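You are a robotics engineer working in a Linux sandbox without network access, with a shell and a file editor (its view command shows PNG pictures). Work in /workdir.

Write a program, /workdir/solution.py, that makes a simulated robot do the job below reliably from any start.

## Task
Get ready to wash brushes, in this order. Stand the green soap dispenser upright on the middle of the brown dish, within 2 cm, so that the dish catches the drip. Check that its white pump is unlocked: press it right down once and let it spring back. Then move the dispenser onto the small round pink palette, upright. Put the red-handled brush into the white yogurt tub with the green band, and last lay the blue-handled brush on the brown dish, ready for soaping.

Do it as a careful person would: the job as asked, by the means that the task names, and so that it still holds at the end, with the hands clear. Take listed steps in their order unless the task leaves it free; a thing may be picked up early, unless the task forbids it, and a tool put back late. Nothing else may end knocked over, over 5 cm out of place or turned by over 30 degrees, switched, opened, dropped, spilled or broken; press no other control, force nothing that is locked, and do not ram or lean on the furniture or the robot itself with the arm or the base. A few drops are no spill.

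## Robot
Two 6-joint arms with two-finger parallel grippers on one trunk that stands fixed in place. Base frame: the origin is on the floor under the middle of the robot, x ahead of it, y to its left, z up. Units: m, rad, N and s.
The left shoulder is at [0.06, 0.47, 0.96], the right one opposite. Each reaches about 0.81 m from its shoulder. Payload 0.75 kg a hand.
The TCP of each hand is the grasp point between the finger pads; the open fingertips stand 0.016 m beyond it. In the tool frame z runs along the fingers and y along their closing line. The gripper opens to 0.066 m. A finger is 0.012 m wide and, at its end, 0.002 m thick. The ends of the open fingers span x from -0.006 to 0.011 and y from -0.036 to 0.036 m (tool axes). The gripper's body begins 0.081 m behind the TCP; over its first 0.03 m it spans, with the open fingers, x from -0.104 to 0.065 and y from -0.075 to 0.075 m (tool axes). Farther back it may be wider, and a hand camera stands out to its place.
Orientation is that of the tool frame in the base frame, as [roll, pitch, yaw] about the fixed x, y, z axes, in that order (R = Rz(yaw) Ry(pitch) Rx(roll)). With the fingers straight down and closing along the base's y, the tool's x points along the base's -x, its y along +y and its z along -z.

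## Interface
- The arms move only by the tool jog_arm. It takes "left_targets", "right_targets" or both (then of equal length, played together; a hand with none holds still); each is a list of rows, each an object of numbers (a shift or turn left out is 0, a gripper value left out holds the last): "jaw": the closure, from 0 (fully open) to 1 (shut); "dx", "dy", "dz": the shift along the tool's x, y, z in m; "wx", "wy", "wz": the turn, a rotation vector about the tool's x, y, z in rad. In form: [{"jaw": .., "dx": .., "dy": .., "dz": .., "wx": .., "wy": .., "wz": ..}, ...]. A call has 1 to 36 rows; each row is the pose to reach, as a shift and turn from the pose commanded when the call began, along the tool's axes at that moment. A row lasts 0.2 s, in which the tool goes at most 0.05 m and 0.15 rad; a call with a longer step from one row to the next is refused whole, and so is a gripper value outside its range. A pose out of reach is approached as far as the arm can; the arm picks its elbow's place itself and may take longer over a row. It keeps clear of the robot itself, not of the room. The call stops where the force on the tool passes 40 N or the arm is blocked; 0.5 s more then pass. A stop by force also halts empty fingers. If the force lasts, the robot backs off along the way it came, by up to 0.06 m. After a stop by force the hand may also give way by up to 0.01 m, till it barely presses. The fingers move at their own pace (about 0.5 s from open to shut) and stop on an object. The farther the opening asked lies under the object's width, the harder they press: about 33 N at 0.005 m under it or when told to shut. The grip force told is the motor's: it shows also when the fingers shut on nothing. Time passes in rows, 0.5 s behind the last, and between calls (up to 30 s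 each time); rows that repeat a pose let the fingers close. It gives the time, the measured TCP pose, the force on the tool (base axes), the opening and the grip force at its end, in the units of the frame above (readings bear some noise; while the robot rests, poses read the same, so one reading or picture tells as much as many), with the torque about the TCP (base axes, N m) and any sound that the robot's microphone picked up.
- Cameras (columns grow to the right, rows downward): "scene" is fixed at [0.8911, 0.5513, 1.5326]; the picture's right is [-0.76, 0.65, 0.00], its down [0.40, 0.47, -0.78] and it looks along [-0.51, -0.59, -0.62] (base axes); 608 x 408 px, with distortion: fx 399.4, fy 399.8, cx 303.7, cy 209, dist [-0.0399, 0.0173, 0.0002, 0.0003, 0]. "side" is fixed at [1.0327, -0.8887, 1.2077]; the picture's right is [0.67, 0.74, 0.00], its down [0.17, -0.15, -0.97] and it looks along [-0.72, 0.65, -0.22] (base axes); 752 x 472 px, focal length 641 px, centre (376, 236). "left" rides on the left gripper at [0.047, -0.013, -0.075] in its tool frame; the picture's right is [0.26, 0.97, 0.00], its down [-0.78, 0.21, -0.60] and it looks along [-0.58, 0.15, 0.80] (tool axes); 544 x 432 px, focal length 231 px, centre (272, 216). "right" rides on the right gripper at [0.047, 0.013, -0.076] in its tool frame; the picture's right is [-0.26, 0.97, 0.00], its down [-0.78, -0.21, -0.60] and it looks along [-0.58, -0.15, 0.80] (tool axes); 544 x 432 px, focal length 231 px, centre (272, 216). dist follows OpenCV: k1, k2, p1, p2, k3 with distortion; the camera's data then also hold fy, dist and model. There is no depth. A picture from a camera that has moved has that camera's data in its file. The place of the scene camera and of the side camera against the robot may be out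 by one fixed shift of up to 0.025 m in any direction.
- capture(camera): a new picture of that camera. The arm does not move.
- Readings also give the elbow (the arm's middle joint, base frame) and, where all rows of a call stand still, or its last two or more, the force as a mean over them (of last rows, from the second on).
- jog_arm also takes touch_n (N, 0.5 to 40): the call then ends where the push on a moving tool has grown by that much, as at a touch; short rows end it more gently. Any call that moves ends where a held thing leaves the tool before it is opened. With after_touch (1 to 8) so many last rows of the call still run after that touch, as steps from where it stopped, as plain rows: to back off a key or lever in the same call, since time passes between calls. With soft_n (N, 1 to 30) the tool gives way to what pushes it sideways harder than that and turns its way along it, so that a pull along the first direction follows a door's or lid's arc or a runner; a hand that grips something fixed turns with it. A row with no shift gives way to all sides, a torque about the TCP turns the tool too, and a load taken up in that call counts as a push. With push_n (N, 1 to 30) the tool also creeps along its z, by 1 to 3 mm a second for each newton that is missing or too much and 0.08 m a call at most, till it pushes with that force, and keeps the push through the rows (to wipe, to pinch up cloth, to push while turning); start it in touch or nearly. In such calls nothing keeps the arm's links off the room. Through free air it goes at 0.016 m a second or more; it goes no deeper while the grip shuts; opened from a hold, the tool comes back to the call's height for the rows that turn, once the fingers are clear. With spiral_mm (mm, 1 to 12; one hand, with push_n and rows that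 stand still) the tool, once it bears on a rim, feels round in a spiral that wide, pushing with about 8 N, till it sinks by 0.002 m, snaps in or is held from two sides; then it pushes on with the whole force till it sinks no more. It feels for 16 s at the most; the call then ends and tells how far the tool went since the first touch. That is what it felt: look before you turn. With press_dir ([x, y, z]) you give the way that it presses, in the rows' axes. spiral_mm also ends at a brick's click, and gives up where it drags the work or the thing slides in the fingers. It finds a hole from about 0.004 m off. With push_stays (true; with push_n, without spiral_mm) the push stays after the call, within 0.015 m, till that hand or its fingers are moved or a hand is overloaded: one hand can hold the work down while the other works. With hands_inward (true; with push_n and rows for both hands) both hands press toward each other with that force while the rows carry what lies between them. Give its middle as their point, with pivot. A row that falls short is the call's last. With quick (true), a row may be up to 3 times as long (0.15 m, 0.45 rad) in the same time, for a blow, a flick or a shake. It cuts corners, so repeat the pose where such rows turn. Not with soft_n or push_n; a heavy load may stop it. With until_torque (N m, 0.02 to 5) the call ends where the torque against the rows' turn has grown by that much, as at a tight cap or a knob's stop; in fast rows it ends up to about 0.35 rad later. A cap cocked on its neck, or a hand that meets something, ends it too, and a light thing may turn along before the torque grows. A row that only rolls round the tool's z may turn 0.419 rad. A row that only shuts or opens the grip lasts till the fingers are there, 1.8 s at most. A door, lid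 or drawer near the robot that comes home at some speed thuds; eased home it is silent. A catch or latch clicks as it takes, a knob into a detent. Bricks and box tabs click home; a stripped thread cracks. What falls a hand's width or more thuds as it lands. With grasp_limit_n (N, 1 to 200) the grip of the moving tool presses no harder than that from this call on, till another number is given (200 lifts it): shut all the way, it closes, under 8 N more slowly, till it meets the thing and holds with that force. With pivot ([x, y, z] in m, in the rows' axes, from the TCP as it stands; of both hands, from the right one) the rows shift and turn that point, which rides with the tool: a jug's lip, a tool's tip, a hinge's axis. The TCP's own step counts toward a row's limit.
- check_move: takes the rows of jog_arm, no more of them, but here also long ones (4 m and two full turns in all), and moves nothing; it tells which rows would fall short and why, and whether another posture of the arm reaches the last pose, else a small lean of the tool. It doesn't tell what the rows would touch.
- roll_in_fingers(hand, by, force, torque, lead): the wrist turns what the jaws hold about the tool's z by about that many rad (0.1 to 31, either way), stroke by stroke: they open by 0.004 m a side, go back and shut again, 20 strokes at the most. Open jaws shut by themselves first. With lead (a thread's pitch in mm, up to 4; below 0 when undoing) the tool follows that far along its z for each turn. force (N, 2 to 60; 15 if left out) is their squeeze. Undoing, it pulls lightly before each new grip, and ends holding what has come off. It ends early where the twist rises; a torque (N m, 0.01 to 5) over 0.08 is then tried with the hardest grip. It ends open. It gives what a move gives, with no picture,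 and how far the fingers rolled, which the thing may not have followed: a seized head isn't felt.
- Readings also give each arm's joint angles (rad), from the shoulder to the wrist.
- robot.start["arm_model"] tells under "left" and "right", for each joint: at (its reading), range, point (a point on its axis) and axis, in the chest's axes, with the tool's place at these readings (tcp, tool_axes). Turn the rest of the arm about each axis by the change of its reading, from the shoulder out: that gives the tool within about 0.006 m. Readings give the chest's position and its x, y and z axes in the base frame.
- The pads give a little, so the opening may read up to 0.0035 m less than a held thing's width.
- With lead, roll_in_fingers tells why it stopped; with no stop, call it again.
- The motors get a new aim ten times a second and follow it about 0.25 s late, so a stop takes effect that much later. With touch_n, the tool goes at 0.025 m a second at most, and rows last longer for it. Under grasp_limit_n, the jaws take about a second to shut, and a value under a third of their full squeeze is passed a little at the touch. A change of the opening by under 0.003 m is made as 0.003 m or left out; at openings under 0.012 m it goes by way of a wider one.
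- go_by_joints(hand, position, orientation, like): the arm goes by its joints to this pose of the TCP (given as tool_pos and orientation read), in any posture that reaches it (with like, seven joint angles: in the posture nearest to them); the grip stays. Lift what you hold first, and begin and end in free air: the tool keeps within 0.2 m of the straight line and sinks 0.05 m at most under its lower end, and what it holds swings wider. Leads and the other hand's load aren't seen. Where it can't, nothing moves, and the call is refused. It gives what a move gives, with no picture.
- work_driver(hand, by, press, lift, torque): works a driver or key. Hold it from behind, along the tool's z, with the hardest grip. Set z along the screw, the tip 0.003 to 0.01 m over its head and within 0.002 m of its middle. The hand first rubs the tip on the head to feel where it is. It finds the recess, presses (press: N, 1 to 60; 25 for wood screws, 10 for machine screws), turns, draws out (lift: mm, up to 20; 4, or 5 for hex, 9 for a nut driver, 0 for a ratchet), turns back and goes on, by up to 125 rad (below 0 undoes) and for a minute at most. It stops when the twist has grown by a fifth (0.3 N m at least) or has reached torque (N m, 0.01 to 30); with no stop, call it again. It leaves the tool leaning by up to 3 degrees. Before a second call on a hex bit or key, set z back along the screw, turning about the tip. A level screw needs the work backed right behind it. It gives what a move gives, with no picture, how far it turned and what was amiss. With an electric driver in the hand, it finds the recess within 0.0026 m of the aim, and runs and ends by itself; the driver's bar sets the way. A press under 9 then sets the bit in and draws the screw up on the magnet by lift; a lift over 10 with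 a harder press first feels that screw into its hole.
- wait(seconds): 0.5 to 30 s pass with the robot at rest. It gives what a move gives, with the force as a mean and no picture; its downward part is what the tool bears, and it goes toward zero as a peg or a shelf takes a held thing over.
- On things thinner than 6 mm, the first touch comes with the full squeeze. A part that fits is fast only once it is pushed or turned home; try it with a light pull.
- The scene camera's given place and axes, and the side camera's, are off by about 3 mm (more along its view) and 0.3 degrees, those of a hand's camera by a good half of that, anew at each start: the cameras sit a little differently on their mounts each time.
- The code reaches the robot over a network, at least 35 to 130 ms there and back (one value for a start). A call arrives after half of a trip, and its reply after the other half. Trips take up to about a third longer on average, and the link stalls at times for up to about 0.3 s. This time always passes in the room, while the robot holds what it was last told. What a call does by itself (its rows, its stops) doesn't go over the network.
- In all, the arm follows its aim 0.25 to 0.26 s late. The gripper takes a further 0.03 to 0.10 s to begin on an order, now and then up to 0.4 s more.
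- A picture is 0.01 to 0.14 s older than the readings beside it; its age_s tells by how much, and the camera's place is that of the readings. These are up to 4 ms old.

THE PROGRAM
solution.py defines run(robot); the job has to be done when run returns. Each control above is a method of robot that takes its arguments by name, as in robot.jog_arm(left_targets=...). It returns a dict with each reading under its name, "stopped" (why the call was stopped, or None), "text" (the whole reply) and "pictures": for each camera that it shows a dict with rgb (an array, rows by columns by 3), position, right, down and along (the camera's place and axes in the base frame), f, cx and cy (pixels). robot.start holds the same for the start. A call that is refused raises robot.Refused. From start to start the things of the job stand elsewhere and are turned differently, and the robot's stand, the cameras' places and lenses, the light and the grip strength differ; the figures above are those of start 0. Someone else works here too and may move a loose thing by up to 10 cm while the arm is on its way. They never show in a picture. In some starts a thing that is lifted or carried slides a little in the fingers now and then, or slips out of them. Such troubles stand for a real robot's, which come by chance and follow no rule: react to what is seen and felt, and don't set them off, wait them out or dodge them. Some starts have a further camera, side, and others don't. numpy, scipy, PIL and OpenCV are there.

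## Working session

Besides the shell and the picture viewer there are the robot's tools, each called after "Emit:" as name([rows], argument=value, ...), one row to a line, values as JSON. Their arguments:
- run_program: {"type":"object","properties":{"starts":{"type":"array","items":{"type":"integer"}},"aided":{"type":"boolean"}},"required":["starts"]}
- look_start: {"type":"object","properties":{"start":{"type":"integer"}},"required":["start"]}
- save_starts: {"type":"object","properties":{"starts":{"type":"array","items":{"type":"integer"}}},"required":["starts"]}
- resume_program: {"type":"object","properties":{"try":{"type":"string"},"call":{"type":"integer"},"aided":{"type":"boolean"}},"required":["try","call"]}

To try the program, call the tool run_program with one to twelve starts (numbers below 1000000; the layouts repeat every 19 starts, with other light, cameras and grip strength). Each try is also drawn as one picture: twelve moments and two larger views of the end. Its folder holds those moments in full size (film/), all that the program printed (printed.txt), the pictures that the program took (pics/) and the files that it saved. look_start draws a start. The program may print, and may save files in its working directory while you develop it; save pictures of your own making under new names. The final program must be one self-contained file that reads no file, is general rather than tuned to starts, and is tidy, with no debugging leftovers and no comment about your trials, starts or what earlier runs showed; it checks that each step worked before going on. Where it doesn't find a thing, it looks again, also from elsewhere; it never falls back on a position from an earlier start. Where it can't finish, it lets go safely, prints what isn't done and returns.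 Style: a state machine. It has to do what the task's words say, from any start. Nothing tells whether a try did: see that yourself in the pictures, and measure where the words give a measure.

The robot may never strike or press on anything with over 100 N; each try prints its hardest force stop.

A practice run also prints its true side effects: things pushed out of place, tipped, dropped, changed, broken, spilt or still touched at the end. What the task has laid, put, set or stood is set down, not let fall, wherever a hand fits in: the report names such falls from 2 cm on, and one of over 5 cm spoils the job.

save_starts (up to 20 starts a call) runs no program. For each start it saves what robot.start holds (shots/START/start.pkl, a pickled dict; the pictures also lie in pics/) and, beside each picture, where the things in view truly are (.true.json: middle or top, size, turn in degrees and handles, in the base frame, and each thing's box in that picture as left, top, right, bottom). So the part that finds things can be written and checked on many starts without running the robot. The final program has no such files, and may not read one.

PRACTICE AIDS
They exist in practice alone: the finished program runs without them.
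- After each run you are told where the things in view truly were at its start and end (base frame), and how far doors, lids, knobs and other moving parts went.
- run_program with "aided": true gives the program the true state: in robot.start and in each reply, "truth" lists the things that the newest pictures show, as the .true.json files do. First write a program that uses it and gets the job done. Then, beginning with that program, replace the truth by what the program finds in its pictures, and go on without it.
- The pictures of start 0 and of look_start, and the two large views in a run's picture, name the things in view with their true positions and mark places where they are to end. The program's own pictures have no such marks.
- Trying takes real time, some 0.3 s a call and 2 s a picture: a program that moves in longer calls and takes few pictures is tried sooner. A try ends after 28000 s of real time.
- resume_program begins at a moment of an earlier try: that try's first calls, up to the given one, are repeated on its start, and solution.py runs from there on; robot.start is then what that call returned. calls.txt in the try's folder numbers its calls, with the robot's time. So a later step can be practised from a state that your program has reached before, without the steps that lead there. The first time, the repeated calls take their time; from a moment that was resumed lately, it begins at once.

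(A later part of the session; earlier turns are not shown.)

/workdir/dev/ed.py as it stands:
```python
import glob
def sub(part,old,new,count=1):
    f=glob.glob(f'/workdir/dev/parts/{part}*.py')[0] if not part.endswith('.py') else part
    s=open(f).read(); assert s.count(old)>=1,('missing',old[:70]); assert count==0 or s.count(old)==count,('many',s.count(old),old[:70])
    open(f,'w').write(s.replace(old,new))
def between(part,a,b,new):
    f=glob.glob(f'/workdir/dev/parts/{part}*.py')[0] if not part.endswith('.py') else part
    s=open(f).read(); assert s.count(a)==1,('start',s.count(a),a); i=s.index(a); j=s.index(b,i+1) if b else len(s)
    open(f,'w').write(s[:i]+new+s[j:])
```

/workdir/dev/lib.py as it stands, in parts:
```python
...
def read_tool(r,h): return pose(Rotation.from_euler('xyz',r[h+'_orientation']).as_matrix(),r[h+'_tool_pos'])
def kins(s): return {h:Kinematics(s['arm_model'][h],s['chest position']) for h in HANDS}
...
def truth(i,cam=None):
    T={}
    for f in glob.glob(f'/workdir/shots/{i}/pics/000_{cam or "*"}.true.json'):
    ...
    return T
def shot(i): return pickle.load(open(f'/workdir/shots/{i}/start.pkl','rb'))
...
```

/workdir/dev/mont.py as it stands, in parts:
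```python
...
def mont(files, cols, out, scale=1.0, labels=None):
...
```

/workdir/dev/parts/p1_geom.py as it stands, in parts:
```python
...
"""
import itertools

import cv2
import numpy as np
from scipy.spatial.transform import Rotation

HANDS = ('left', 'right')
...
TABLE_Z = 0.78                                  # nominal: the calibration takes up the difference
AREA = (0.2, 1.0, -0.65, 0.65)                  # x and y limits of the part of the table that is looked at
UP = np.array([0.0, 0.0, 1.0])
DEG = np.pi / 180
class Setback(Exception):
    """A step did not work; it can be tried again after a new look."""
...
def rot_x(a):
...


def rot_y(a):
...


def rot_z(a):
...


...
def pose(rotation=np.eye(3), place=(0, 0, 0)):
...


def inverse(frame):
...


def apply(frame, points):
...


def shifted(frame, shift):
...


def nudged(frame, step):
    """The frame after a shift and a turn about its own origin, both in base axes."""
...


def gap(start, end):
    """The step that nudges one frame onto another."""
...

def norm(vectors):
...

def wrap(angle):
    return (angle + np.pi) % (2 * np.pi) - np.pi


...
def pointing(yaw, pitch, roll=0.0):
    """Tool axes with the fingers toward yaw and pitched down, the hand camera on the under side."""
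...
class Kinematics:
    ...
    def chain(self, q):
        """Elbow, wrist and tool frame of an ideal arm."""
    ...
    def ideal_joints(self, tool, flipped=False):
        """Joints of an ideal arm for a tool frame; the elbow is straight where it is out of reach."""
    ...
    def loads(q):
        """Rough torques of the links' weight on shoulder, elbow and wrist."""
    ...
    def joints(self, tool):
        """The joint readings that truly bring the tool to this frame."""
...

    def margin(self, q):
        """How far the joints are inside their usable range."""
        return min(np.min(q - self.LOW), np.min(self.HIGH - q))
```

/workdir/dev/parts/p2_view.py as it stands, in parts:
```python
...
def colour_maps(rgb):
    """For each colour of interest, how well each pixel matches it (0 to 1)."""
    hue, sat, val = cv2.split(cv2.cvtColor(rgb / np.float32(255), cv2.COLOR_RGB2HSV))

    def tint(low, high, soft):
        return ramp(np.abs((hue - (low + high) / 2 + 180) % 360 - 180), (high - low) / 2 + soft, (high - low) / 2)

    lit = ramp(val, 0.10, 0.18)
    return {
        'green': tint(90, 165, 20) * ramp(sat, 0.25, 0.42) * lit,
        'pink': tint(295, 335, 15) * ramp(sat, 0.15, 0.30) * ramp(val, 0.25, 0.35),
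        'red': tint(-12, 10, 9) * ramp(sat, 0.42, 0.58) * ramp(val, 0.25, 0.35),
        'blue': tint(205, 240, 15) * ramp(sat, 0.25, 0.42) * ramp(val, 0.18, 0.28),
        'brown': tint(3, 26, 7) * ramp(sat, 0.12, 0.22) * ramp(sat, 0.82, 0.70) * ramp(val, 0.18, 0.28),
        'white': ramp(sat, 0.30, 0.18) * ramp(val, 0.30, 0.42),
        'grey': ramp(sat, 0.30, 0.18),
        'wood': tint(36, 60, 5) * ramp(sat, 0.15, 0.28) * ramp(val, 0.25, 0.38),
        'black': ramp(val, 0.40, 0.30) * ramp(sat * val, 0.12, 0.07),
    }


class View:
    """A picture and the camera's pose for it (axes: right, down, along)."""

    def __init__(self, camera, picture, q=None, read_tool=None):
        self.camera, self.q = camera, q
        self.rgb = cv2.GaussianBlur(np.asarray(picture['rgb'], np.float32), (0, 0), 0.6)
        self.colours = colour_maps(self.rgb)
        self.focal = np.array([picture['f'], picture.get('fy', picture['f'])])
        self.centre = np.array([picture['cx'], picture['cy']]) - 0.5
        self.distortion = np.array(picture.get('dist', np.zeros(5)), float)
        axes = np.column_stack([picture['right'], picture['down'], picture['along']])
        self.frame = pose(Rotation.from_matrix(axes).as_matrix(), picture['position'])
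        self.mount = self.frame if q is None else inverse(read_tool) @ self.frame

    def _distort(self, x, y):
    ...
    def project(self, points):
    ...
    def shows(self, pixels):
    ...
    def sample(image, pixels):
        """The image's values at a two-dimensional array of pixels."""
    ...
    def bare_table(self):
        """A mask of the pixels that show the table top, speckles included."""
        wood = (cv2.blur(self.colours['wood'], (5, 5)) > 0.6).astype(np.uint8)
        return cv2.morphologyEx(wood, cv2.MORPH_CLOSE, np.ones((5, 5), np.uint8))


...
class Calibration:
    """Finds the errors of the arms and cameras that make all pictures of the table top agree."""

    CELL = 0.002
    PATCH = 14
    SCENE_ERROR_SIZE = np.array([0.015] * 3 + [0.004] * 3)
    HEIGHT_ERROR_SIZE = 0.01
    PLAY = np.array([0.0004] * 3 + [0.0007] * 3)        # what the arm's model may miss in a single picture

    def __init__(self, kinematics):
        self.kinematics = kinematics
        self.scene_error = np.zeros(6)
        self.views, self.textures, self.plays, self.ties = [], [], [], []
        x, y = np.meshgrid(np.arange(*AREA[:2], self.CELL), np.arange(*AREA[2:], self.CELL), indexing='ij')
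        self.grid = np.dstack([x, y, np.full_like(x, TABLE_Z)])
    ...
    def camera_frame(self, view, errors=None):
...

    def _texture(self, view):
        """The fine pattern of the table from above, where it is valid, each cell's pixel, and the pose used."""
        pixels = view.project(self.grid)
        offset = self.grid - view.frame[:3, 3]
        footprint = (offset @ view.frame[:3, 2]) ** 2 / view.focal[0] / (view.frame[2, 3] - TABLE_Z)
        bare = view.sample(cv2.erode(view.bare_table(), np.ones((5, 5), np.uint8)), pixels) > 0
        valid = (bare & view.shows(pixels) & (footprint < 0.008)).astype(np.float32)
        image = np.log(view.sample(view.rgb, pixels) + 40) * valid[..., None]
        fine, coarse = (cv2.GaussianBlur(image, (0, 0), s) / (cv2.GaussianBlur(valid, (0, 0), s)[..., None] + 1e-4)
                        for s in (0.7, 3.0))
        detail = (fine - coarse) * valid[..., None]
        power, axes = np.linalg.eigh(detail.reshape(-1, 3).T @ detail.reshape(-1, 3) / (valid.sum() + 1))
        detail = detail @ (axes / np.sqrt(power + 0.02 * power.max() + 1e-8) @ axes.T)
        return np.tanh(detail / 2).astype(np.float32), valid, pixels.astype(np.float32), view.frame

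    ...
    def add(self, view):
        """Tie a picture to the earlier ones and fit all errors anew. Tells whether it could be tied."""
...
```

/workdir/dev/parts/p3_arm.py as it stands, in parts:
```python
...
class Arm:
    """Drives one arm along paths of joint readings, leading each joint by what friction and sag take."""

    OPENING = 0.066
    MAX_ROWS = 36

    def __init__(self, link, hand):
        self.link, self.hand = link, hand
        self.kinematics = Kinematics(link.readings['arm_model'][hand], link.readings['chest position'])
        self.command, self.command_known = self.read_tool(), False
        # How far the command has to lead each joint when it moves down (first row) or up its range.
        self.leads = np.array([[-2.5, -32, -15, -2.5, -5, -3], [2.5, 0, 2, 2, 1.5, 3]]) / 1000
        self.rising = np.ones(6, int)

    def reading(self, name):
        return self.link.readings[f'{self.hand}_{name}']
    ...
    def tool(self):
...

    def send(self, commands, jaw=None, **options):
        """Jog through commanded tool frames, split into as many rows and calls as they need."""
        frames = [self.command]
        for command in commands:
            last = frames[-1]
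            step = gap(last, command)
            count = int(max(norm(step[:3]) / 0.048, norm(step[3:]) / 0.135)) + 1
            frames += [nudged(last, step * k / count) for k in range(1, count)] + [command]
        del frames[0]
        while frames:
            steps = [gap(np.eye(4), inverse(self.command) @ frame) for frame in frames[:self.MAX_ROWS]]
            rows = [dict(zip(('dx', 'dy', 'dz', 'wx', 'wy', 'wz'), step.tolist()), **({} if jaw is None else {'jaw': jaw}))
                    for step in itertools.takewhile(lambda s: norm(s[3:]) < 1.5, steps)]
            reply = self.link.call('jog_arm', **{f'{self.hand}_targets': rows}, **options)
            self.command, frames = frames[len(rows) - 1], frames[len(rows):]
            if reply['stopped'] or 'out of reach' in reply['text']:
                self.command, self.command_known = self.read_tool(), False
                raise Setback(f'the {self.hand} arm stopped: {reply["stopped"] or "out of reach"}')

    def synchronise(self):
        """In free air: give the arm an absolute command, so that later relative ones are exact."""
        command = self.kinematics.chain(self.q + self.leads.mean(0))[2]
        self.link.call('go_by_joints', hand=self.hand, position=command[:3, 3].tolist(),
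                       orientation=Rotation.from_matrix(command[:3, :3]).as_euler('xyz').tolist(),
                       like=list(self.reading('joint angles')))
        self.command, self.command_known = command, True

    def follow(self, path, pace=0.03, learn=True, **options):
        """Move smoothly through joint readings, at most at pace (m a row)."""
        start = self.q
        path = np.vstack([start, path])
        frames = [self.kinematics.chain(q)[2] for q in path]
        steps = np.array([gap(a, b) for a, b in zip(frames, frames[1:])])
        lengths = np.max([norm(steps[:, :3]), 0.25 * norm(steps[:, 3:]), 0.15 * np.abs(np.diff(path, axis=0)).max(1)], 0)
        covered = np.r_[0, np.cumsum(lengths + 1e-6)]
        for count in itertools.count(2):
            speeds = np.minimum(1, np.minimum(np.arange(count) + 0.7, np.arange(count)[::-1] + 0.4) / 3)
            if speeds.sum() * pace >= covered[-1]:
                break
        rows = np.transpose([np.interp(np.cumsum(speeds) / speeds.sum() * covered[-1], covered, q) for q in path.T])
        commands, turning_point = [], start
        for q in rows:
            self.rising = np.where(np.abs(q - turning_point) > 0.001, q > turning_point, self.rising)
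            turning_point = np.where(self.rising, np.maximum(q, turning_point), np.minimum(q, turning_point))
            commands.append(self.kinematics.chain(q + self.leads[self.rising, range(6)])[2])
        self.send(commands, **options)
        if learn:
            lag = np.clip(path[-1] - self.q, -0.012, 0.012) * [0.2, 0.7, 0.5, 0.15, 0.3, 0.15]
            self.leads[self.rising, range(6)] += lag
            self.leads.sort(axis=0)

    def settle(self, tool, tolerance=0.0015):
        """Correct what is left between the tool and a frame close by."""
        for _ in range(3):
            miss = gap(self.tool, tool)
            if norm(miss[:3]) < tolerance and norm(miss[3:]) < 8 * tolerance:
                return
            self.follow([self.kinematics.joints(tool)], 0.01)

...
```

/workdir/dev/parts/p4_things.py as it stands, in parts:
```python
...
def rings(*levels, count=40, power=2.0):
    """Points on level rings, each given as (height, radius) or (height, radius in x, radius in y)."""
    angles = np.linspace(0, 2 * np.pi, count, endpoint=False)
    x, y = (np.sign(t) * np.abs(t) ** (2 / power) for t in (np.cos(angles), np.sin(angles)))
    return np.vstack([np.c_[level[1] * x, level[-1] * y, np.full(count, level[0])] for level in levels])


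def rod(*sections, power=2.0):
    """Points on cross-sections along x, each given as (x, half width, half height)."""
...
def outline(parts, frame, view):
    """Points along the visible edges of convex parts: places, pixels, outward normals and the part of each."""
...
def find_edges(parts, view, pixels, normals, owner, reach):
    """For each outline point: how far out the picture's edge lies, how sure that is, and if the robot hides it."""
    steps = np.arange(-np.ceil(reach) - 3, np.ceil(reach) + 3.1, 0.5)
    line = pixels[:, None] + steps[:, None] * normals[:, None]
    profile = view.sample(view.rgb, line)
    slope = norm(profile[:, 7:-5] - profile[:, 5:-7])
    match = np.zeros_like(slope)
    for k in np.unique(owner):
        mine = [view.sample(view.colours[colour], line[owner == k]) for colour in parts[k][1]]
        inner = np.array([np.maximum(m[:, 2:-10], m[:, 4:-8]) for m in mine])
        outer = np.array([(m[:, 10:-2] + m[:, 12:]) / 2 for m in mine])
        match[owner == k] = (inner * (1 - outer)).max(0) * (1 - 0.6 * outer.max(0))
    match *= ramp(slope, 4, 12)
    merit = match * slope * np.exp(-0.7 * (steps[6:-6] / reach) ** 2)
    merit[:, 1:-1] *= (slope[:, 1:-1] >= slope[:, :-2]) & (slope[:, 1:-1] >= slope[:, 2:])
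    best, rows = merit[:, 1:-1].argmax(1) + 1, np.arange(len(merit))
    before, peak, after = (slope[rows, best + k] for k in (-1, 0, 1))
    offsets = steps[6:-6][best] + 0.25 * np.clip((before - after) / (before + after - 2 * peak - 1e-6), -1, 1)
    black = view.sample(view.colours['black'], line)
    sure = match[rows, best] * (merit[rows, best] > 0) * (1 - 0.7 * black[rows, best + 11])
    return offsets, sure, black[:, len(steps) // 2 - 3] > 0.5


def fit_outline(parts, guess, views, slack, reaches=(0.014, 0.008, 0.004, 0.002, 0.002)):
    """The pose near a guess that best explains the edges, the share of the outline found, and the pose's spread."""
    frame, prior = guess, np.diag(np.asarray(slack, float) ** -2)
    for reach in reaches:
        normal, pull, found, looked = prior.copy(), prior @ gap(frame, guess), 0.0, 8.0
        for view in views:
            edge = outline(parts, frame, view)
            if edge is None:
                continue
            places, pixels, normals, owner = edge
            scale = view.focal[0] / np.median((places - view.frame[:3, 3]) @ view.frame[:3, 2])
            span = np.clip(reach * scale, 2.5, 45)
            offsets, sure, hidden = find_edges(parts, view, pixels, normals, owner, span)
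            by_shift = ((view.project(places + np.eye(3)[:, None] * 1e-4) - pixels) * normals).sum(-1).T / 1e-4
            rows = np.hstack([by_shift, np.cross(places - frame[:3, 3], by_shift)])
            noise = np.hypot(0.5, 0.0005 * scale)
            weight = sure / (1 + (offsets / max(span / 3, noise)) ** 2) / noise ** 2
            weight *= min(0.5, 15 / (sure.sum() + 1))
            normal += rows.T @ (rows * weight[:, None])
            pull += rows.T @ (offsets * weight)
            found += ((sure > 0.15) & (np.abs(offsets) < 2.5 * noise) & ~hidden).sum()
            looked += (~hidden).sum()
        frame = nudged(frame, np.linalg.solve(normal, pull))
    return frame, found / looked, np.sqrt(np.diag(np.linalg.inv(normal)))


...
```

```bash
cd /workdir/dev; cat > an10.py <<'E'
exec(open('lib.py').read())
def data(path,h):
    L=pickle.load(open(path,'rb')); K=kins(L[0][2])[h]; cmd=None; D=[]; qp=None
    for i,(n,k,r) in enumerate(L):
        if n=='go_by_joints' and k['hand']==h: cmd=pose(Rotation.from_euler('xyz',k['orientation']).as_matrix(),k['position'])
        if n=='jog_arm' and h+'_targets' in k and cmd is not None:
            if r['stopped']: cmd=None; continue
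            w=k[h+'_targets'][-1]; cmd=cmd@pose(Rotation.from_rotvec([w['wx'],w['wy'],w['wz']]).as_matrix(),[w['dx'],w['dy'],w['dz']])
            q=K.ideal_joints(read_tool(r,h)); qc=K.ideal_joints(cmd)
            J=np.array([gap(K.chain(q)[2],K.chain(q+d*1e-3)[2])/1e-3 for d in np.eye(6)])
            tau=J@np.r_[r[h+'_ft_force'],r[h+'_wrist_torque']]
            D.append((qc-q,tau,K.loads(q),q-(q if qp is None else qp),r[h+'_grip_width'])); qp=q
    return [np.array(x) for x in zip(*D)]
if __name__=='__main__':
  for p,h in [('006_start0','right'),('005_start1','left'),('005_start1','right')]:
    e,tau,ld,dq,w=data(f'../runs/{p}/log.pkl',h); print(p,h,len(e))
    for j in range(6):
        l=ld[:,{1:0,2:1,4:2}[j]] if j in(1,2,4) else np.zeros(len(e))
        A=np.c_[tau[:,j],l,np.ones(len(e))]; c=np.linalg.lstsq(A,e[:,j],rcond=None)[0]
        print(' joint',j,'kp %.0f'%(1/c[0]),'sag/load %.2f const %.1f rms %.1f'%(c[1]*1e3,c[2]*1e3,1e3*np.std(A@c-e[:,j])),'of %.1f'%(1e3*e[:,j].std()))
    m=w>.06
    print(np.round(np.c_[ld[m,0],dq[m,1],e[m,1]*1e3,ld[m,1],dq[m,2],e[m,2]*1e3],2)[np.abs(dq[m,1])>.02])
E
python an10.py
```

```text
006_start0 right 42
 joint 0 kp -4117 sag/load 0.00 const 0.0 rms 1.9 of 1.9
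 joint 1 kp -188 sag/load -2.74 const 5.3 rms 7.5 of 23.4
 joint 2 kp -474 sag/load -0.35 const -4.9 rms 4.3 of 7.8
 joint 3 kp -74 sag/load 0.00 const 0.9 rms 7.4 of 10.2
 joint 4 kp -1972 sag/load -9.95 const -0.8 rms 3.9 of 4.8
 joint 5 kp -193 sag/load 0.00 const -3.0 rms 7.2 of 7.2
[[  7.03   0.13  -8.25   4.18  -0.11  -7.  ]
 [  8.64   0.28  -9.67   4.13  -0.42  -9.16]
 [  3.75  -0.82 -23.55   4.56   1.33  -1.81]
 [  5.67   0.44   0.73   3.45   0.17  -1.46]
 [  7.11   0.24  -0.66   3.38  -0.2  -19.24]
 [  9.13  -0.27 -44.77   4.36   0.34  -2.85]]
005_start1 left 40
 joint 0 kp -236 sag/load 0.00 const 0.0 rms 2.3 of 3.0
 joint 1 kp -218 sag/load 16.61 const -118.7 rms 10.7 of 16.1
 joint 2 kp -525 sag/load -3.94 const 12.0 rms 3.4 of 7.3
 joint 3 kp -178 sag/load 0.00 const -0.8 rms 3.7 of 3.8
 joint 4 kp -10246 sag/load -28.74 const 10.7 rms 3.7 of 4.5
 joint 5 kp -39 sag/load 0.00 const 0.7 rms 4.7 of 5.0
[[  6.47   0.03  -0.89   4.36   0.   -15.13]
 [  6.39  -0.02 -36.88   4.43  -0.03 -16.45]
 [  6.25  -0.05 -37.66   4.63   0.    -7.54]
 [  5.99  -0.05 -35.24   4.7   -0.08 -16.02]
 [  6.23   0.04  -1.31   4.7   -0.03 -15.04]
 [  6.36   0.02   0.42   4.67   0.01  -1.84]
 [  6.11  -0.03 -34.73   4.76  -0.   -13.04]
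 [  6.31   0.02  -2.98   4.79  -0.    -6.13]
 [  6.36   0.05  -2.75   4.43   0.09  -0.15]
 [  6.44  -0.02 -38.31   4.66  -0.06 -12.51]
 [  6.32  -0.02 -39.42   4.7    0.     3.95]
 [  6.06  -0.08 -39.24   4.75   0.    -7.32]
 [  5.84  -0.04 -38.6    4.81  -0.   -12.05]
 [  5.97   0.07  -1.22   4.43   0.07   3.02]
 [  6.07   0.03  -0.25   4.36   0.02  -1.45]
 [  6.    -0.04 -36.5    4.57  -0.02 -13.8 ]
 [  6.41   0.02  -3.21   4.62  -0.03 -14.68]
 [  6.56   0.03  -4.34   4.58  -0.    -3.64]
 [  6.18  -0.06 -37.06   4.59  -0.04 -13.76]
 [  6.39   0.03  -2.98   4.63   0.    -6.07]
 [  6.51   0.02  -2.2    4.6    0.     2.65]]
005_start1 right 40
 joint 0 kp -9514 sag/load 0.00 const 0.2 rms 2.8 of 2.8
 joint 1 kp -268 sag/load 12.35 const -72.1 rms 11.0 of 13.2
 joint 2 kp -502 sag/load -3.67 const 9.9 rms 2.4 of 7.5
 joint 3 kp -759 sag/load 0.00 const -2.1 rms 4.2 of 4.3
 joint 4 kp -4133 sag/load -5.70 const 0.8 rms 3.9 of 3.9
 joint 5 kp -212 sag/load 0.00 const -0.2 rms 5.2 of 5.2
[[  4.55  -0.03 -27.72   4.47   0.08  -0.1 ]
 [  4.63   0.03   1.09   4.41   0.04   0.9 ]
 [  5.04   0.07   0.47   4.32  -0.    -6.8 ]
 [  4.91  -0.07 -28.82   4.66  -0.09 -17.54]
 [  5.21   0.07   0.11   4.43   0.04   1.3 ]
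 [  5.3    0.03   1.29   4.27   0.   -12.15]
 [  5.15  -0.03 -32.96   4.35  -0.03 -12.57]
 [  4.95  -0.04 -31.09   4.46   0.03  -0.66]
 [  4.84  -0.02 -31.46   4.5   -0.   -14.9 ]
 [  5.29   0.05  -0.96   4.55  -0.03 -16.63]
 [  4.75  -0.08 -32.55   4.55   0.11   4.63]
 [  5.08   0.03  -1.75   4.54  -0.    -7.17]
 [  4.86  -0.03 -29.97   4.55  -0.03 -16.35]
 [  4.75  -0.02 -30.88   4.6    0.1    1.27]
 [  4.87   0.04   1.13   4.43  -0.    -4.13]
 [  4.64  -0.02 -32.25   4.34   0.01   4.  ]]
```

```bash
cd /workdir/dev; cat > an11.py <<'E'
exec(open('lib.py').read())
out,E=pickle.load(open('g6.pkl','rb')); K=kins(shot(0))
for h in HANDS: K[h].errors[:]=E[h]
def box(secs): return [np.array([(x,y,z) for x,y in ((x0,y0),(x1,y0),(x1,y1),(x0,y1))]) for z,x0,x1,y0,y1 in secs]
def model(w):
    M=[]
    for s in (1,-1): M.append(box([(z,x0,x1,s*w/2,s*(w/2+t)) for z,x0,x1,t in [(.016,-.006,.006,.002),(-.03,-.013,.016,.02),(-.081,-.02,.025,.042)]]))
    M.append(box([(-.081,-.035,.04,-.075,.075),(-.14,-.035,.04,-.05,.05)]))
    M.append(box([(-.081,-.104,-.06,-.025,.025),(-.13,-.104,-.06,-.025,.025)]))
    M.append(box([(-.072,.04,.065,0,.026),(-.1,.04,.065,0,.026)]))
    return M
ims=[]
for i,zoom in [(22,0),(51,0),(35,1),(56,1),(58,1),(36,1)]:
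    o=[o for o in out if o[0]==i][0]; v=View.__new__(View); v.frame,v.focal,v.centre,v.distortion=o[3:7]
    q,w=o[7]['right']; T=K['right'].tool(q); im=o[2][...,::-1]; im=(255*(im/255.)**.6).astype(np.uint8)
    if zoom:
        px=v.project(apply(T,np.vstack([np.vstack(m) for m in model(w)]))); c=(px.min(0)+px.max(0))/2; k=560/(np.ptp(px,axis=0).max()+30)
    else: c=np.array([272,216]); k=1.03
    A=np.array([[k,0,280-k*c[0]],[0,k,280-k*c[1]]]); im=cv2.warpAffine(im,A,(560,560),flags=cv2.INTER_CUBIC)
    for m in model(w)[:5 if zoom else 2]:
        P=[(v.project(apply(T,s))*k+A[:,2]).round().astype(np.int32) for s in m]
        for p in P: cv2.polylines(im,[p],True,(0,255,255),1)
        for j in range(4): cv2.polylines(im,[np.array([p[j] for p in P])],False,(0,0,255),1)
    ims.append(im)
mont(ims,3,'../view/a.png')
E
python an11.py
```

```text
(no output)
```

View /workdir/view/a.png

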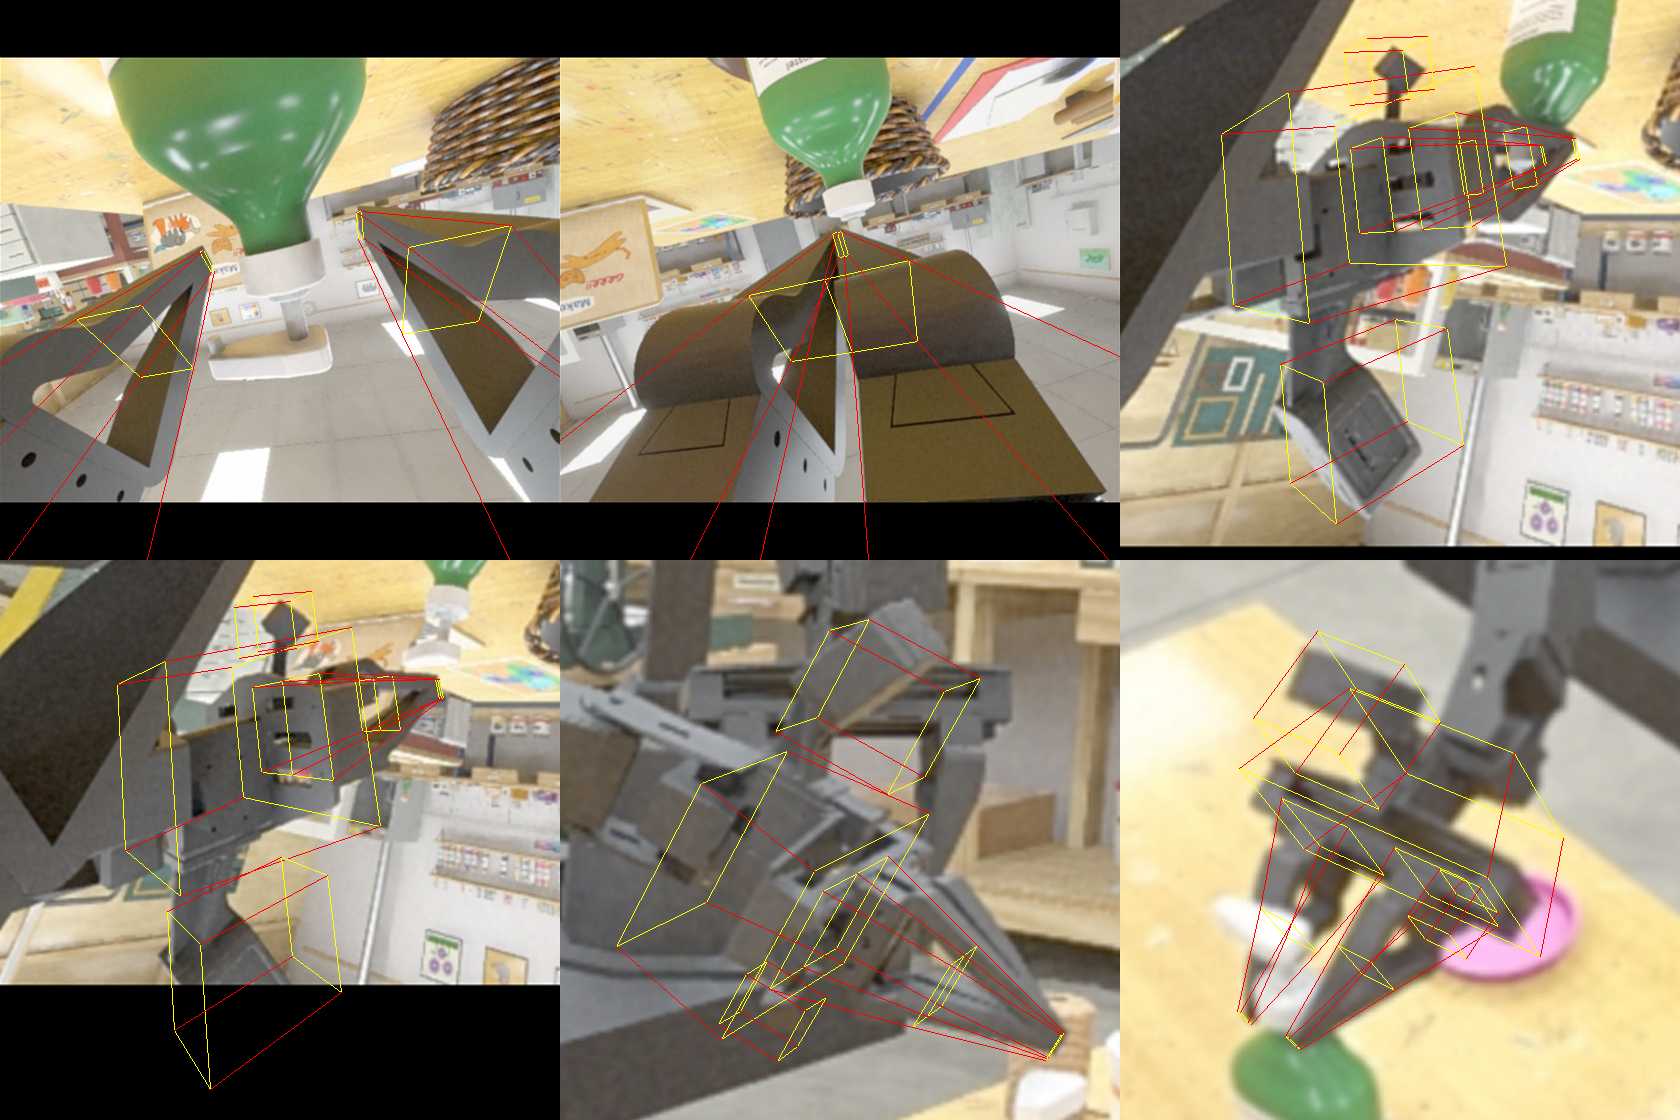

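```bash
cd /workdir/dev; cp -r parts parts_old; cat > m1.py <<'E'
from ed import *
sub('p1','''import itertools

import cv2
import numpy as np
from scipy.spatial.transform import Rotation
''','''import collections
import enum
import functools
import itertools

import cv2
import numpy as np
from scipy import ndimage
from scipy.spatial.distance import cdist
from scipy.spatial.transform import Rotation
''')
sub('p1','''def wrap(angle):
    return (angle + np.pi) % (2 * np.pi) - np.pi
''','''def apart(start, end, lever):
    """How far two frames differ, a turn counting by what it moves at the end of a lever."""
    return norm(gap(start, end) * np.repeat([1, lever], 3))


def around(count):
    return np.linspace(0, 2 * np.pi, count, endpoint=False)
''')
between('p1','    def margin(self, q):',None,'''    def margins(self, q):
        """How far each joint is inside its usable range."""
        return np.minimum(q - self.LOW, self.HIGH - q)

    def levers(self, q):
        """How fast the tool rises as each joint turns."""
        return (np.array([self.chain(q + d)[2][2, 3] for d in np.eye(6) * 1e-4]) - self.chain(q)[2][2, 3]) / 1e-4

    def body(self, q, width):
        """Spheres (x, y, z, radius) that enclose the arm and its hand."""
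        tool, hand = self.tool(q), hand_spheres(round(width, 3))
        elbow, wrist, _ = self.chain(q + self.errors[:6])
        links = np.vstack([np.linspace(wrist, elbow, 8), np.linspace(elbow, self.shoulder, 6)[1:-1]])
        return np.vstack([np.c_[apply(tool, hand[:, :3]), hand[:, 3]], np.c_[links, np.full(len(links), 0.05)]])


OPENING = 0.066
FINGERTIP = np.array([0.008, 0, 0.016])         # the corner on the camera's side, in tool axes
# Sections of a finger from its root to its tip: z, least x, greatest x, thickness.
FINGER = np.array([(-.081, -.03, .026, .04), (-.055, -.031, .024, .03), (-.03, -.024, .018, .02), (.016, -.006, .007, .002)])


def finger_points(side, width, levels):
    sections = np.transpose([np.interp(levels, FINGER[:, 0], column) for column in FINGER.T])
    return np.array([(x, side * (width / 2 + y), z) for z, least, greatest, thickness in sections
                     for x in (least, greatest) for y in (0, thickness)])


@functools.lru_cache(None)
def hand_spheres(width):
    fingers = np.vstack([finger_points(side, width, np.linspace(-0.07, FINGERTIP[2], 9)) for side in (1, -1)])
    rail = [(x, y, -.101, .026) for x in (-.018, .018) for y in np.linspace(-.056, .056, 5)]
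    rest = [(0, 0, -.145, .052), (0, 0, -.175, .05), (-.075, 0, -.115, .041), (.05, .013, -.086, .021), (.05, -.013, -.086, .021)]
    return np.vstack([np.c_[fingers, np.full(len(fingers), 0.002)], rail, rest])


''')
between('p2','    def __init__(self, camera, picture','        self.rgb =','''    def __init__(self, camera, picture, arm=None):
        self.camera, self.q = camera, arm and arm.q
''')
sub('p2','''        self.mount = self.frame if q is None else inverse(read_tool) @ self.frame
''','''        self.mount = inverse(arm.read_tool()) @ self.frame if arm else self.frame
        for side in (1, -1) if arm else ():
            finger = apply(arm.read_tool(), finger_points(side, arm.width, FINGER[:, 0]))
            cv2.fillConvexPoly(self.colours['robot'], cv2.convexHull(self.project(finger).astype(np.int32)), 1.0)
''')
sub('p2',"'black':","'robot':")
sub('p2','''        wood = (cv2.blur(self.colours['wood'], (5, 5)) > 0.6).astype(np.uint8)''','''        wood = (cv2.blur(self.colours['wood'] * (1 - self.colours['robot']), (5, 5)) > 0.6).astype(np.uint8)''')
sub('p2','''    def _texture(self, view):''','''    def place(self, view, learn):
        """Set a picture's true pose. Pictures from a new posture of an arm also refine the calibration."""
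        same = [old for old in self.views if old.camera == view.camera]
        if same and view.camera == 'scene':
            view.frame = same[0].frame
        elif learn and len(same) < self.MOST_VIEWS and all(np.abs(old.q - view.q).max() > 0.15 for old in same):
            self.add(view)
        else:
            view.frame = self.camera_frame(view)

    def _texture(self, view):''')
sub('p2','''    PATCH = 14
''','''    PATCH = 14
    MOST_VIEWS = 12
''')
# arm
sub('p3','''    OPENING = 0.066
    MAX_ROWS = 36
''','''    MAX_ROWS = 36
    SHOULDER_LEADS = (-0.0038, -0.002)                              # further lead for each N m of the links' weight
    STIFFNESS = np.array([200, 195, 420, 70, 100, 50])              # N m for each rad of lead
''')
sub('p3','''[[-2.5, -32, -15, -2.5, -5, -3], [2.5, 0, 2, 2, 1.5, 3]]) / 1000
        self.rising = np.ones(6, int)
''','''[[-2.5, -11, -15, -2.5, -5, -3], [2.5, 10, 2, 2, 1.5, 3]]) / 1000
        self.rising = np.ones(6, int)
        self.load = 0.0                                             # the upward force that the tool is to exert
        self.rest = np.array([-0.3 * np.sign(self.kinematics.shoulder[1]), -0.3, 1.6, 0, 1.5, 0])
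''')
sub('p3','''            commands.append(self.kinematics.chain(q + self.leads[self.rising, range(6)])[2])
''','''            commands.append(self._command_for(q))
''')
sub('p3','''    def synchronise(self):
        """In free air: give the arm an absolute command, so that later relative ones are exact."""
        command = self.kinematics.chain(self.q + self.leads.mean(0))[2]
''','''    def _command_for(self, q):
        lead = self.leads[self.rising, range(6)] + self.load * self.kinematics.levers(q) / self.STIFFNESS
        lead[1] += self.SHOULDER_LEADS[self.rising[1]] * self.kinematics.loads(q)[0]
        return self.kinematics.chain(q + lead)[2]

    def synchronise(self):
        """Give the arm an absolute command for where it is, so that later relative ones are exact."""
        command = self._command_for(self.q)
''')
sub('p3','''    def send(self, commands, jaw=None, **options):
        """Jog through commanded tool frames, split into as many rows and calls as they need."""
        frames = [self.command]
''','''    def body(self):
        return self.kinematics.body(self.q, self.width)

    def send(self, commands, width=None):
        """Jog through commanded tool frames, split into as many rows and calls as they need."""
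        jaw = {} if width is None else {'jaw': 1 - width / OPENING}
        frames = [self.command]
''')
sub('p3',"**({} if jaw is None else {'jaw': jaw}))","**jaw)")
sub('p3',"rows}, **options)","rows})")
sub('p3','''learn=True, **options):
        """Move smoothly through joint readings, at most at pace (m a row)."""
''','''learn=True, width=None):
        """Move smoothly through joint readings, at most at pace (m a row). Only moves in free air may learn."""
        if not self.command_known:
            self.synchronise()
''')
sub('p3',"self.send(commands, **options)","self.send(commands, width)")
between('p3','    def settle(',None,'''    def line(self, tool, pace=0.012, **options):
        """Move the tool straight to a frame."""
        path = self.kinematics.line(self.tool, tool)
        if path is None:
            raise Setback(f'the {self.hand} arm has no straight way')
        self.follow(path[1:], pace, **options)

    def settle(self, tool, tolerance=0.0015, **options):
        """Move straight to a frame, and correct what is left sideways."""
        self.line(tool, **options)
        for _ in range(3):
            miss = gap(self.tool, tool)
            if norm(miss[:2]) < tolerance and abs(miss[2]) < 2 * tolerance and norm(miss[3:]) < 8 * tolerance:
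                return
            self.line(tool)

    def grip(self, width):
        self.send([self.command] * 4, width)


''')
sub('p1','''    def levers(self, q):''','''    def track(self, tools, reserve=0.0):
        """The joints for a row of tool frames, or None if the arm cannot pass smoothly through them."""
        path = []
        for tool in tools:
            q = self.joints(tool)
            if self.margins(q).min() < (reserve if path else -0.1) or path and np.abs(q - path[-1]).max() > 0.5:
                return None
            path.append(q)
        return np.array(path)

    def line(self, start, end, reserve=0.0):
        step, count = gap(start, end), int(apart(start, end, 0.2) / 0.02) + 2
        return self.track((nudged(start, step * share) for share in np.linspace(0, 1, count)), reserve)

    def levers(self, q):''')
# things
sub('p4',"    angles = np.linspace(0, 2 * np.pi, count, endpoint=False)\n    x, y = (np.sign(t) * np.abs(t) ** (2 / power) for t in (np.cos(angles), np.sin(angles)))","    x, y = (np.sign(t) * np.abs(t) ** (2 / power) for t in (np.cos(around(count)), np.sin(around(count))))")
sub('p4',"""    black = view.sample(view.colours['black'], line)
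    sure = match[rows, best] * (merit[rows, best] > 0) * (1 - 0.7 * black[rows, best + 11])
    return offsets, sure, black[:, len(steps) // 2 - 3] > 0.5""","""    robot = view.sample(view.colours['robot'], line)
    sure = match[rows, best] * (merit[rows, best] > 0) * (1 - 0.7 * robot[rows, best + 11])
    return offsets, sure, robot[:, len(steps) // 2 - 3] > 0.5""")
between('p4','def fit_outline(',None,'''Fit = collections.namedtuple('Fit', 'frame grade')


class Thing:
    """A thing of the job: its shape for seeing and for keeping clear, and where it was last seen."""

    GOOD_GRADE = 0.7
    SLID = (0.02, 0.02, 0.001, 0.005, 0.005, 0.15)      # slack of a fit when the thing may have been pushed along
    name = ''
    parts = ()                  # convex point sets with their colours
    probes = ()                 # for the search: (points, colours, weight[, cap])
    solids = ()                 # upright prisms with round ends: (middle x, half length, radius, bottom, top)
    hollow = None               # (radius, floor) of the room inside
    wall = None                 # (radius, height) of what hides other things
    rests = (np.eye(4),)        # the ways it may rest on the table
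    turns = 1                   # how many headings to try in a search
    slack = (0.02, 0.02, 0.001, 0.003, 0.003, 0.001)    # slack of a fit after a search

    def __init__(self, others):
        self.others = others
        self.frame, self.seen = None, False

    @property
    def place(self):
        return self.frame[:3, 3]

    @functools.cached_property
    def skin(self):
        return np.vstack([rings((z, radius), count=8) + (x, 0, 0) for middle, half, radius, bottom, top in self.solids
                          for x in np.linspace(middle - half, middle + half, int(half / 0.012) + 1)
                          for z in np.linspace(bottom, top, int((top - bottom) / 0.04) + 2)])

    def distance(self, points):
        """From each point to the thing's surface."""
        x, y, z = np.moveaxis(apply(inverse(self.frame), points), -1, 0)
        gaps = np.array([(np.hypot(np.maximum(np.abs(x - middle) - half, 0), y) - radius,
                          np.maximum(bottom - z, z - top)) for middle, half, radius, bottom, top in self.solids])
        outer = (np.linalg.norm(np.maximum(gaps, 0), axis=1) + np.minimum(gaps.max(1), 0)).min(0)
        if self.hollow:
            return np.maximum(outer, np.minimum(self.hollow[0] - np.hypot(x, y), z - self.hollow[1]))
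        return outer

    def hidden(self, points, view):
        """Which points lie behind the wall of another thing."""
        hidden = np.zeros(points.shape[:-1], bool)
        sight = view.frame[:3, 3] - points
        for other in self.others:
            if other is not self and other.wall and other.frame is not None and other.frame[2, 2] > 0.9:
                radius, height = other.wall
                start = points - other.place
                level = sight[..., :2] * np.clip((height - start[..., 2:]) / np.maximum(sight[..., 2:], 1e-4), 0, 1)
                start = start[..., :2]
                nearest = np.clip(-(start * level).sum(-1) / (norm(level) ** 2 + 1e-9), 0, 1)[..., None]
                hidden |= (norm(start + nearest * level) < radius) & (np.maximum(norm(start), norm(start + level)) > radius)
        return hidden

    def visible(self, points, view):
        """The pixels of points, and how far each is in plain sight."""
        pixels = view.project(points)
        return pixels, (view.shows(pixels) & ~self.hidden(points, view)) * (1 - view.sample(view.colours['robot'], pixels))

    def likeness(self, frames, views, probes=None):
        """For each of many poses, how well the colours in the pictures fit the thing."""
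        total = np.zeros(len(frames))
        for points, colours, weight, *cap in probes or self.probes:
            places = points @ frames[:, :3, :3].transpose(0, 2, 1) + frames[:, None, :3, 3]
            matched, seen = 0.0, 0.0
            for view in views:
                pixels, visible = self.visible(places, view)
                match = np.max([view.sample(view.colours[colour], pixels) for colour in colours], axis=0)
                matched, seen = matched + (match * visible).mean(1), seen + visible.mean(1)
            total += np.minimum(weight * matched / np.maximum(seen, 0.7), min(cap, default=1))
        return total

    def fit_outline(self, parts, guess, views, slack, about=None):
        """The pose near a guess that best explains the edges, and the share of the outline that was found.

        slack is how far the pose may shift and turn, in the axes of about or else in the base axes.
        """
        about = pose(place=guess[:3, 3]) if about is None else about
        motion = np.kron(np.eye(2), about[:3, :3].T)
        motion[:3, 3:] = about[:3, :3].T @ np.cross(np.eye(3), about[:3, 3] - guess[:3, 3]).T
        frame, prior = guess, motion.T @ np.diag(np.asarray(slack) ** -2.0) @ motion
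        for reach in (0.014, 0.008, 0.004, 0.002, 0.002):
            normal, pull, found, looked = prior.copy(), prior @ gap(frame, guess), 0.0, 8.0
            for view in views:
                edge = outline(parts, frame, view)
                if edge is None:
                    continue
                places, pixels, normals, owner = edge
                scale = view.focal[0] / np.median((places - view.frame[:3, 3]) @ view.frame[:3, 2])
                span = np.clip(reach * scale, 2.5, 45)
                offsets, sure, covered = find_edges(parts, view, pixels, normals, owner, span)
                shown = ~covered & ~self.hidden(places, view)
                by_shift = ((view.project(places + np.eye(3)[:, None] * 1e-4) - pixels) * normals).sum(-1).T / 1e-4
                rows = np.hstack([by_shift, np.cross(places - frame[:3, 3], by_shift)])
                noise = np.hypot(0.5, 0.0005 * scale)
                weight = sure * shown / (1 + (offsets / max(span / 3, noise)) ** 2) / noise ** 2
                weight *= min(0.5, 15 / (sure[shown].sum() + 1))
                normal += rows.T @ (rows * weight[:, None])
                pull += rows.T @ (offsets * weight)
                found += ((sure > 0.15) & (np.abs(offsets) < 2.5 * noise) & shown).sum()
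                looked += shown.sum()
            frame = nudged(frame, np.linalg.solve(normal, pull))
        return frame, found / looked

    def fit(self, guess, views, slack, about=None):
        """The pose near a guess, with a grade for how well it fits (about 1 when well)."""
        frame, share = self.fit_outline(self.parts, guess, views, slack, about)
        return Fit(frame, 0.6 * share + 0.6 * self.likeness(frame[None], views)[0])

    def best_fit(self, frames, views, slack, about=None):
        """The best fit from the few of many poses that look most like the thing."""
        scores = np.concatenate([self.likeness(frames[k:k + 5000], views) for k in range(0, len(frames), 5000)] or [[]])
        guesses = []
        for k in np.argsort(-scores)[:600]:
            if len(guesses) < 5 and scores[k] > 0.3 and all(apart(frames[k], guess, 0.05) > 0.025 for guess in guesses):
                guesses.append(frames[k])
        fits = [self.fit(guess, views, slack, about) for guess in guesses]
        return max(fits, key=lambda fit: fit.grade, default=Fit(None, 0))

    def candidates(self, views):
        """Poses on the table at which the thing's main colour shows."""
        spots = np.mgrid[AREA[0] + 0.05:AREA[1] - 0.1:0.008, AREA[2] + 0.05:AREA[3] - 0.05:0.008].reshape(2, -1).T
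        middle, found = self.probes[0][0].mean(0), []
        for rest in self.rests:
            rest = shifted(rest, TABLE_Z * UP - apply(rest, middle) * [1, 1, 0])
            frames = np.tile(rest, (len(spots), 1, 1))
            frames[:, :2, 3] += spots
            key = [(middle[None], self.probes[0][1], 1)] if self.turns > 1 else self.probes[:1]
            likely = spots[self.likeness(frames, views, key) > 0.3]
            for yaw in around(self.turns):
                found.append(np.tile(pose(rot_z(yaw)) @ rest, (len(likely), 1, 1)))
                found[-1][:, :2, 3] += likely
        return np.concatenate(found)

    def find(self, views, slack=SLID):
        """Look for the thing where it was; if that place is in sight and the thing is not there, everywhere."""
        fit, in_sight = Fit(None, 0), True
        if self.frame is not None:
            fit = self.fit(self.frame, views, slack)
            points = apply(self.frame, self.probes[0][0])[None]
            in_sight = sum(self.visible(points, view)[1].mean() for view in views) > 0.5
        if fit.grade < self.GOOD_GRADE + 0.1 and in_sight:
            other = self.best_fit(self.candidates(views), views, self.slack)
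            fit = other if other.grade > fit.grade + 0.05 else fit
        self.seen = fit.grade >= self.GOOD_GRADE
        if self.seen:
            self.frame = fit.frame
        return fit.grade

    def find_in_hand(self, views, tool):
        """Look for the thing between the fingers, where it may have slid or swung."""
        slack = (0.01, 0.002, 0.01, 0.02, 0.15, 0.02)
        fit = self.fit(self.frame, views, slack, tool)
        if fit.grade < self.GOOD_GRADE + 0.2:
            hold, slides = inverse(tool) @ self.frame, np.linspace(-0.04, 0.04, 11)
            frames = [tool @ pose(rot_y(swing), (x, 0, z)) @ hold
                      for swing in np.linspace(-1.2, 1.2, 31) for x in slides for z in slides]
            other = self.best_fit(np.array(frames), views, slack, tool)
            fit = other if other.grade > fit.grade + 0.05 else fit
        self.seen = fit.grade >= self.GOOD_GRADE
        if self.seen:
            self.frame = fit.frame
        return fit.grade


class Dish(Thing):
    name = 'brown dish'
    FLOOR, RIM = 0.007, 0.026
    parts = [(rings((.0235, .0647)), ('brown',))]
    probes = [(rings((.023, .054), (.023, .035), count=14), ('brown',), 0.85),
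              (rings((.02, .085), count=16), ('brown',), -0.7), (rings((.02, .085), count=16), ('wood',), 0.25)]
    solids = [(0, 0, .065, 0, RIM)]
    hollow = (.052, .016)


class Palette(Thing):
    name = 'pink palette'
    FLOOR, RIM = 0.004, 0.012
    parts = [(rings((0, .043), (.0115, .05)), ('pink',))]
    probes = [(rings((.01, .044), (.01, .03), count=12), ('pink',), 1), (rings((.01, .065), count=12), ('pink',), -1)]
    solids = [(0, 0, .05, 0, RIM)]


class Tub(Thing):
    name = 'yogurt tub'
    FLOOR, RIM = 0.006, 0.128
    parts = [(rings((.004, .0445), (.022, .0458)), ('green',)), (rings((.121, .056), (.127, .056)), ('white',))]
    probes = [(rings((RIM, .047), (RIM, .03), count=12), ('grey',), 0.7), (rings((RIM, .072), count=16), ('grey',), -0.3),
              (rings((.08, .02), count=6), ('green',), -0.7), (rings((.013, .045), count=24), ('green',), 1.4, 0.45)]
    solids = [(0, 0, .056, 0, RIM)]
    hollow = (.046, FLOOR)
    wall = (.054, RIM)


Grasp = collections.namedtuple('Grasp', 'tool cost')        # the tool's pose in the frame of the thing


class Dispenser(Thing):
    """Its frame stands on the middle of its base, with x along the spout."""

    name = 'soap dispenser'
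    COLLAR, TOP, STROKE = 0.1265, 0.165, 0.013
    width, opening, weight = 0.031, OPENING, 3.0
    parts = [(np.vstack([rings((0, .0325, .0195), (.002, .0355, .0225), (.007, .0375, .0245), (.072, .0385, .0255),
                               (.082, .036, .0228), power=2.7),
                         rings((.092, .0297, .0192), power=2.35), rings((.102, .02, .0155), (.111, .0115))]),
              ('green', 'white')),
             (rings((.1193, width / 2), (.1335, width / 2), count=24), ('white',)),
             (np.array([(x, side * y, z) for z in (.157, TOP) for side in (1, -1)
                        for x, y in ((-.011, .0065), (-.007, .011), (.0075, .011), (.038, .0045))]), ('white',))]
    probes = [(rings((.08, .028, .016), (.095, .014, .01), count=8), ('green',), 0.55),
              (rings((.015, .03, .017), (.045, .03, .017), count=8), ('green', 'white'), 0.25),
              (np.array([(0, 0, COLLAR), (0, 0, .161), (.015, 0, .161), (.03, 0, .161)]), ('white',), 0.25),
              (rings((.07, .055, .043), count=12), ('green',), -0.15)]
    solids = [(0, .014, .025, 0, .085), (0, .01, .019, .085, .1), (0, 0, .016, .1, .135), (.015, .015, .01, .153, TOP)]
    wall = (.035, .1)
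    rests = [np.eye(4)] + [pose(rot_x(side * np.pi / 2), (0, 0, .025)) for side in (1, -1)]
    turns = 24
    slack = (0.02, 0.02, 0.006, 0.06, 0.06, 0.3)

    def grasps(self):
        """By the collar, from every side on which the fingers miss the spout."""
        return [Grasp(pose(pointing(yaw * DEG, pitch * DEG), self.COLLAR * UP), abs(pitch - 20) / 50 + max(0, abs(yaw) - 90) / 100)
                for pitch, widest in ((10, 105), (20, 90), (30, 75), (42, 60))
                for yaw in [*range(-widest, widest + 1, 15), 180]]


class Brush(Thing):
    """Its frame lies at its middle, with x toward the bristles."""

    HALF, RADIUS = 0.1, 0.006
    width, opening, weight = 0.013, 0.036, 0.0
    solids = [(-.025, .069, .007, -RADIUS, RADIUS), (.075, .013, .013, -RADIUS, RADIUS)]
    rests = [pose(place=(0, 0, RADIUS)), pose(place=(0, 0, RADIUS + Dish.RIM))]
    turns = 72
    slack = (0.02, 0.02, 0.006, 0.06, 0.06, 0.3)

    def __init__(self, others, colour):
        def line(start, end, count, y=0.0):
            return np.linspace((start, y, 0), (end, y, 0), count)

        super().__init__(others)
        self.name = f'{colour} brush'
        self.parts = [(rod((-self.HALF, .0057, .005), (.05, .0073, .0057), power=2.6), (colour,)),
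                      (rod((.05, .011, .004), (.071, .0118, .0038), power=8), ('white',))]
        self.probes = [(line(-.092, .042, 12), (colour,), 0.8), (line(.057, .065, 2), ('white',), 0.25),
                       (np.vstack([line(-.09, .04, 6, y) for y in (-.017, .017)]), (colour,), -0.4),
                       (line(.06, .095, 4), (colour,), -0.5), (line(-.13, -.112, 2), (colour,), -0.15)]

    def grasps(self):
        """Across the handle from above, leaning along it, with the fingertips level with its under side."""
        found = []
        for x, yaw, pitch in itertools.product((-.087, -.07, -.035, -.015, 0, .025), (0, np.pi), (56, 66, 78, 90, 102)):
            axes = pointing(yaw, pitch * DEG)
            lowest = min(axes[2] @ FINGERTIP, axes[2] @ (FINGER[-1, 1], 0, FINGERTIP[2]))
            back = (-self.RADIUS - lowest) / axes[2, 2]
            found.append(Grasp(pose(axes, (x, 0, 0) + back * axes[:, 2]), 8 * abs(x) + ((pitch - 88) / 35) ** 2))
        return found


''')
E
python m1.py; python - <<'E'
exec(open('/workdir/dev/lib.py').read())
T=truth(0)
for n in ['soap dispenser pump','soap dispenser','wash brush','yogurt tub','glazed dish']: print({k:v for k,v in T[n].items() if k!='box'})
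print(list(T))
P=np.array([[*shot(i)['left_tool_pos'],*shot(i)['right_tool_pos']] for i in range(40)]); print(P.min(0),P.max(0))
import sys; print(sys.version)
E
```

```text
{'name': 'soap dispenser pump', 'centre': [0.551, -0.293, 0.938], 'handles': [[0.551, -0.283, 0.945]], 'moves': 'slides', 'axis': [0.0, 0.0, -1.0], 'now': -0.0, 'shut_open': [0.0, 0.013]}
{'name': 'soap dispenser', 'centre': [0.551, -0.283, 0.848], 'size': [0.078, 0.05, 0.137], 'yaw': 90.0, 'tilt': 0, 'foot_top_z': [0.78, 0.917]}
{'name': 'wash brush', 'centre': [0.462, 0.273, 0.786], 'size': [0.2, 0.026, 0.012], 'yaw': 91.0, 'tilt': 0, 'foot_top_z': [0.78, 0.792]}
{'name': 'yogurt tub', 'centre': [0.569, 0.213, 0.844], 'size': [0.108, 0.108, 0.128], 'yaw': 1.0, 'tilt': 0, 'foot_top_z': [0.78, 0.908]}
{'name': 'glazed dish', 'centre': [0.603, -0.036, 0.793], 'size': [0.13, 0.13, 0.026], 'yaw': -38.0, 'tilt': 0, 'foot_top_z': [0.78, 0.806]}
['soap dispenser', 'glazed dish', 'soap dispenser pump', 'round palette', 'wash brush', 'yogurt tub', 'glaze brush']
[ 0.2597  0.0504  1.1003  0.2222 -0.735   1.0859] [ 0.3303  0.2568  1.146   0.3715 -0.0383  1.1371]
3.13.15 (main, Aug  5 2026, 12:25:43) [GCC 15.3.0]
```

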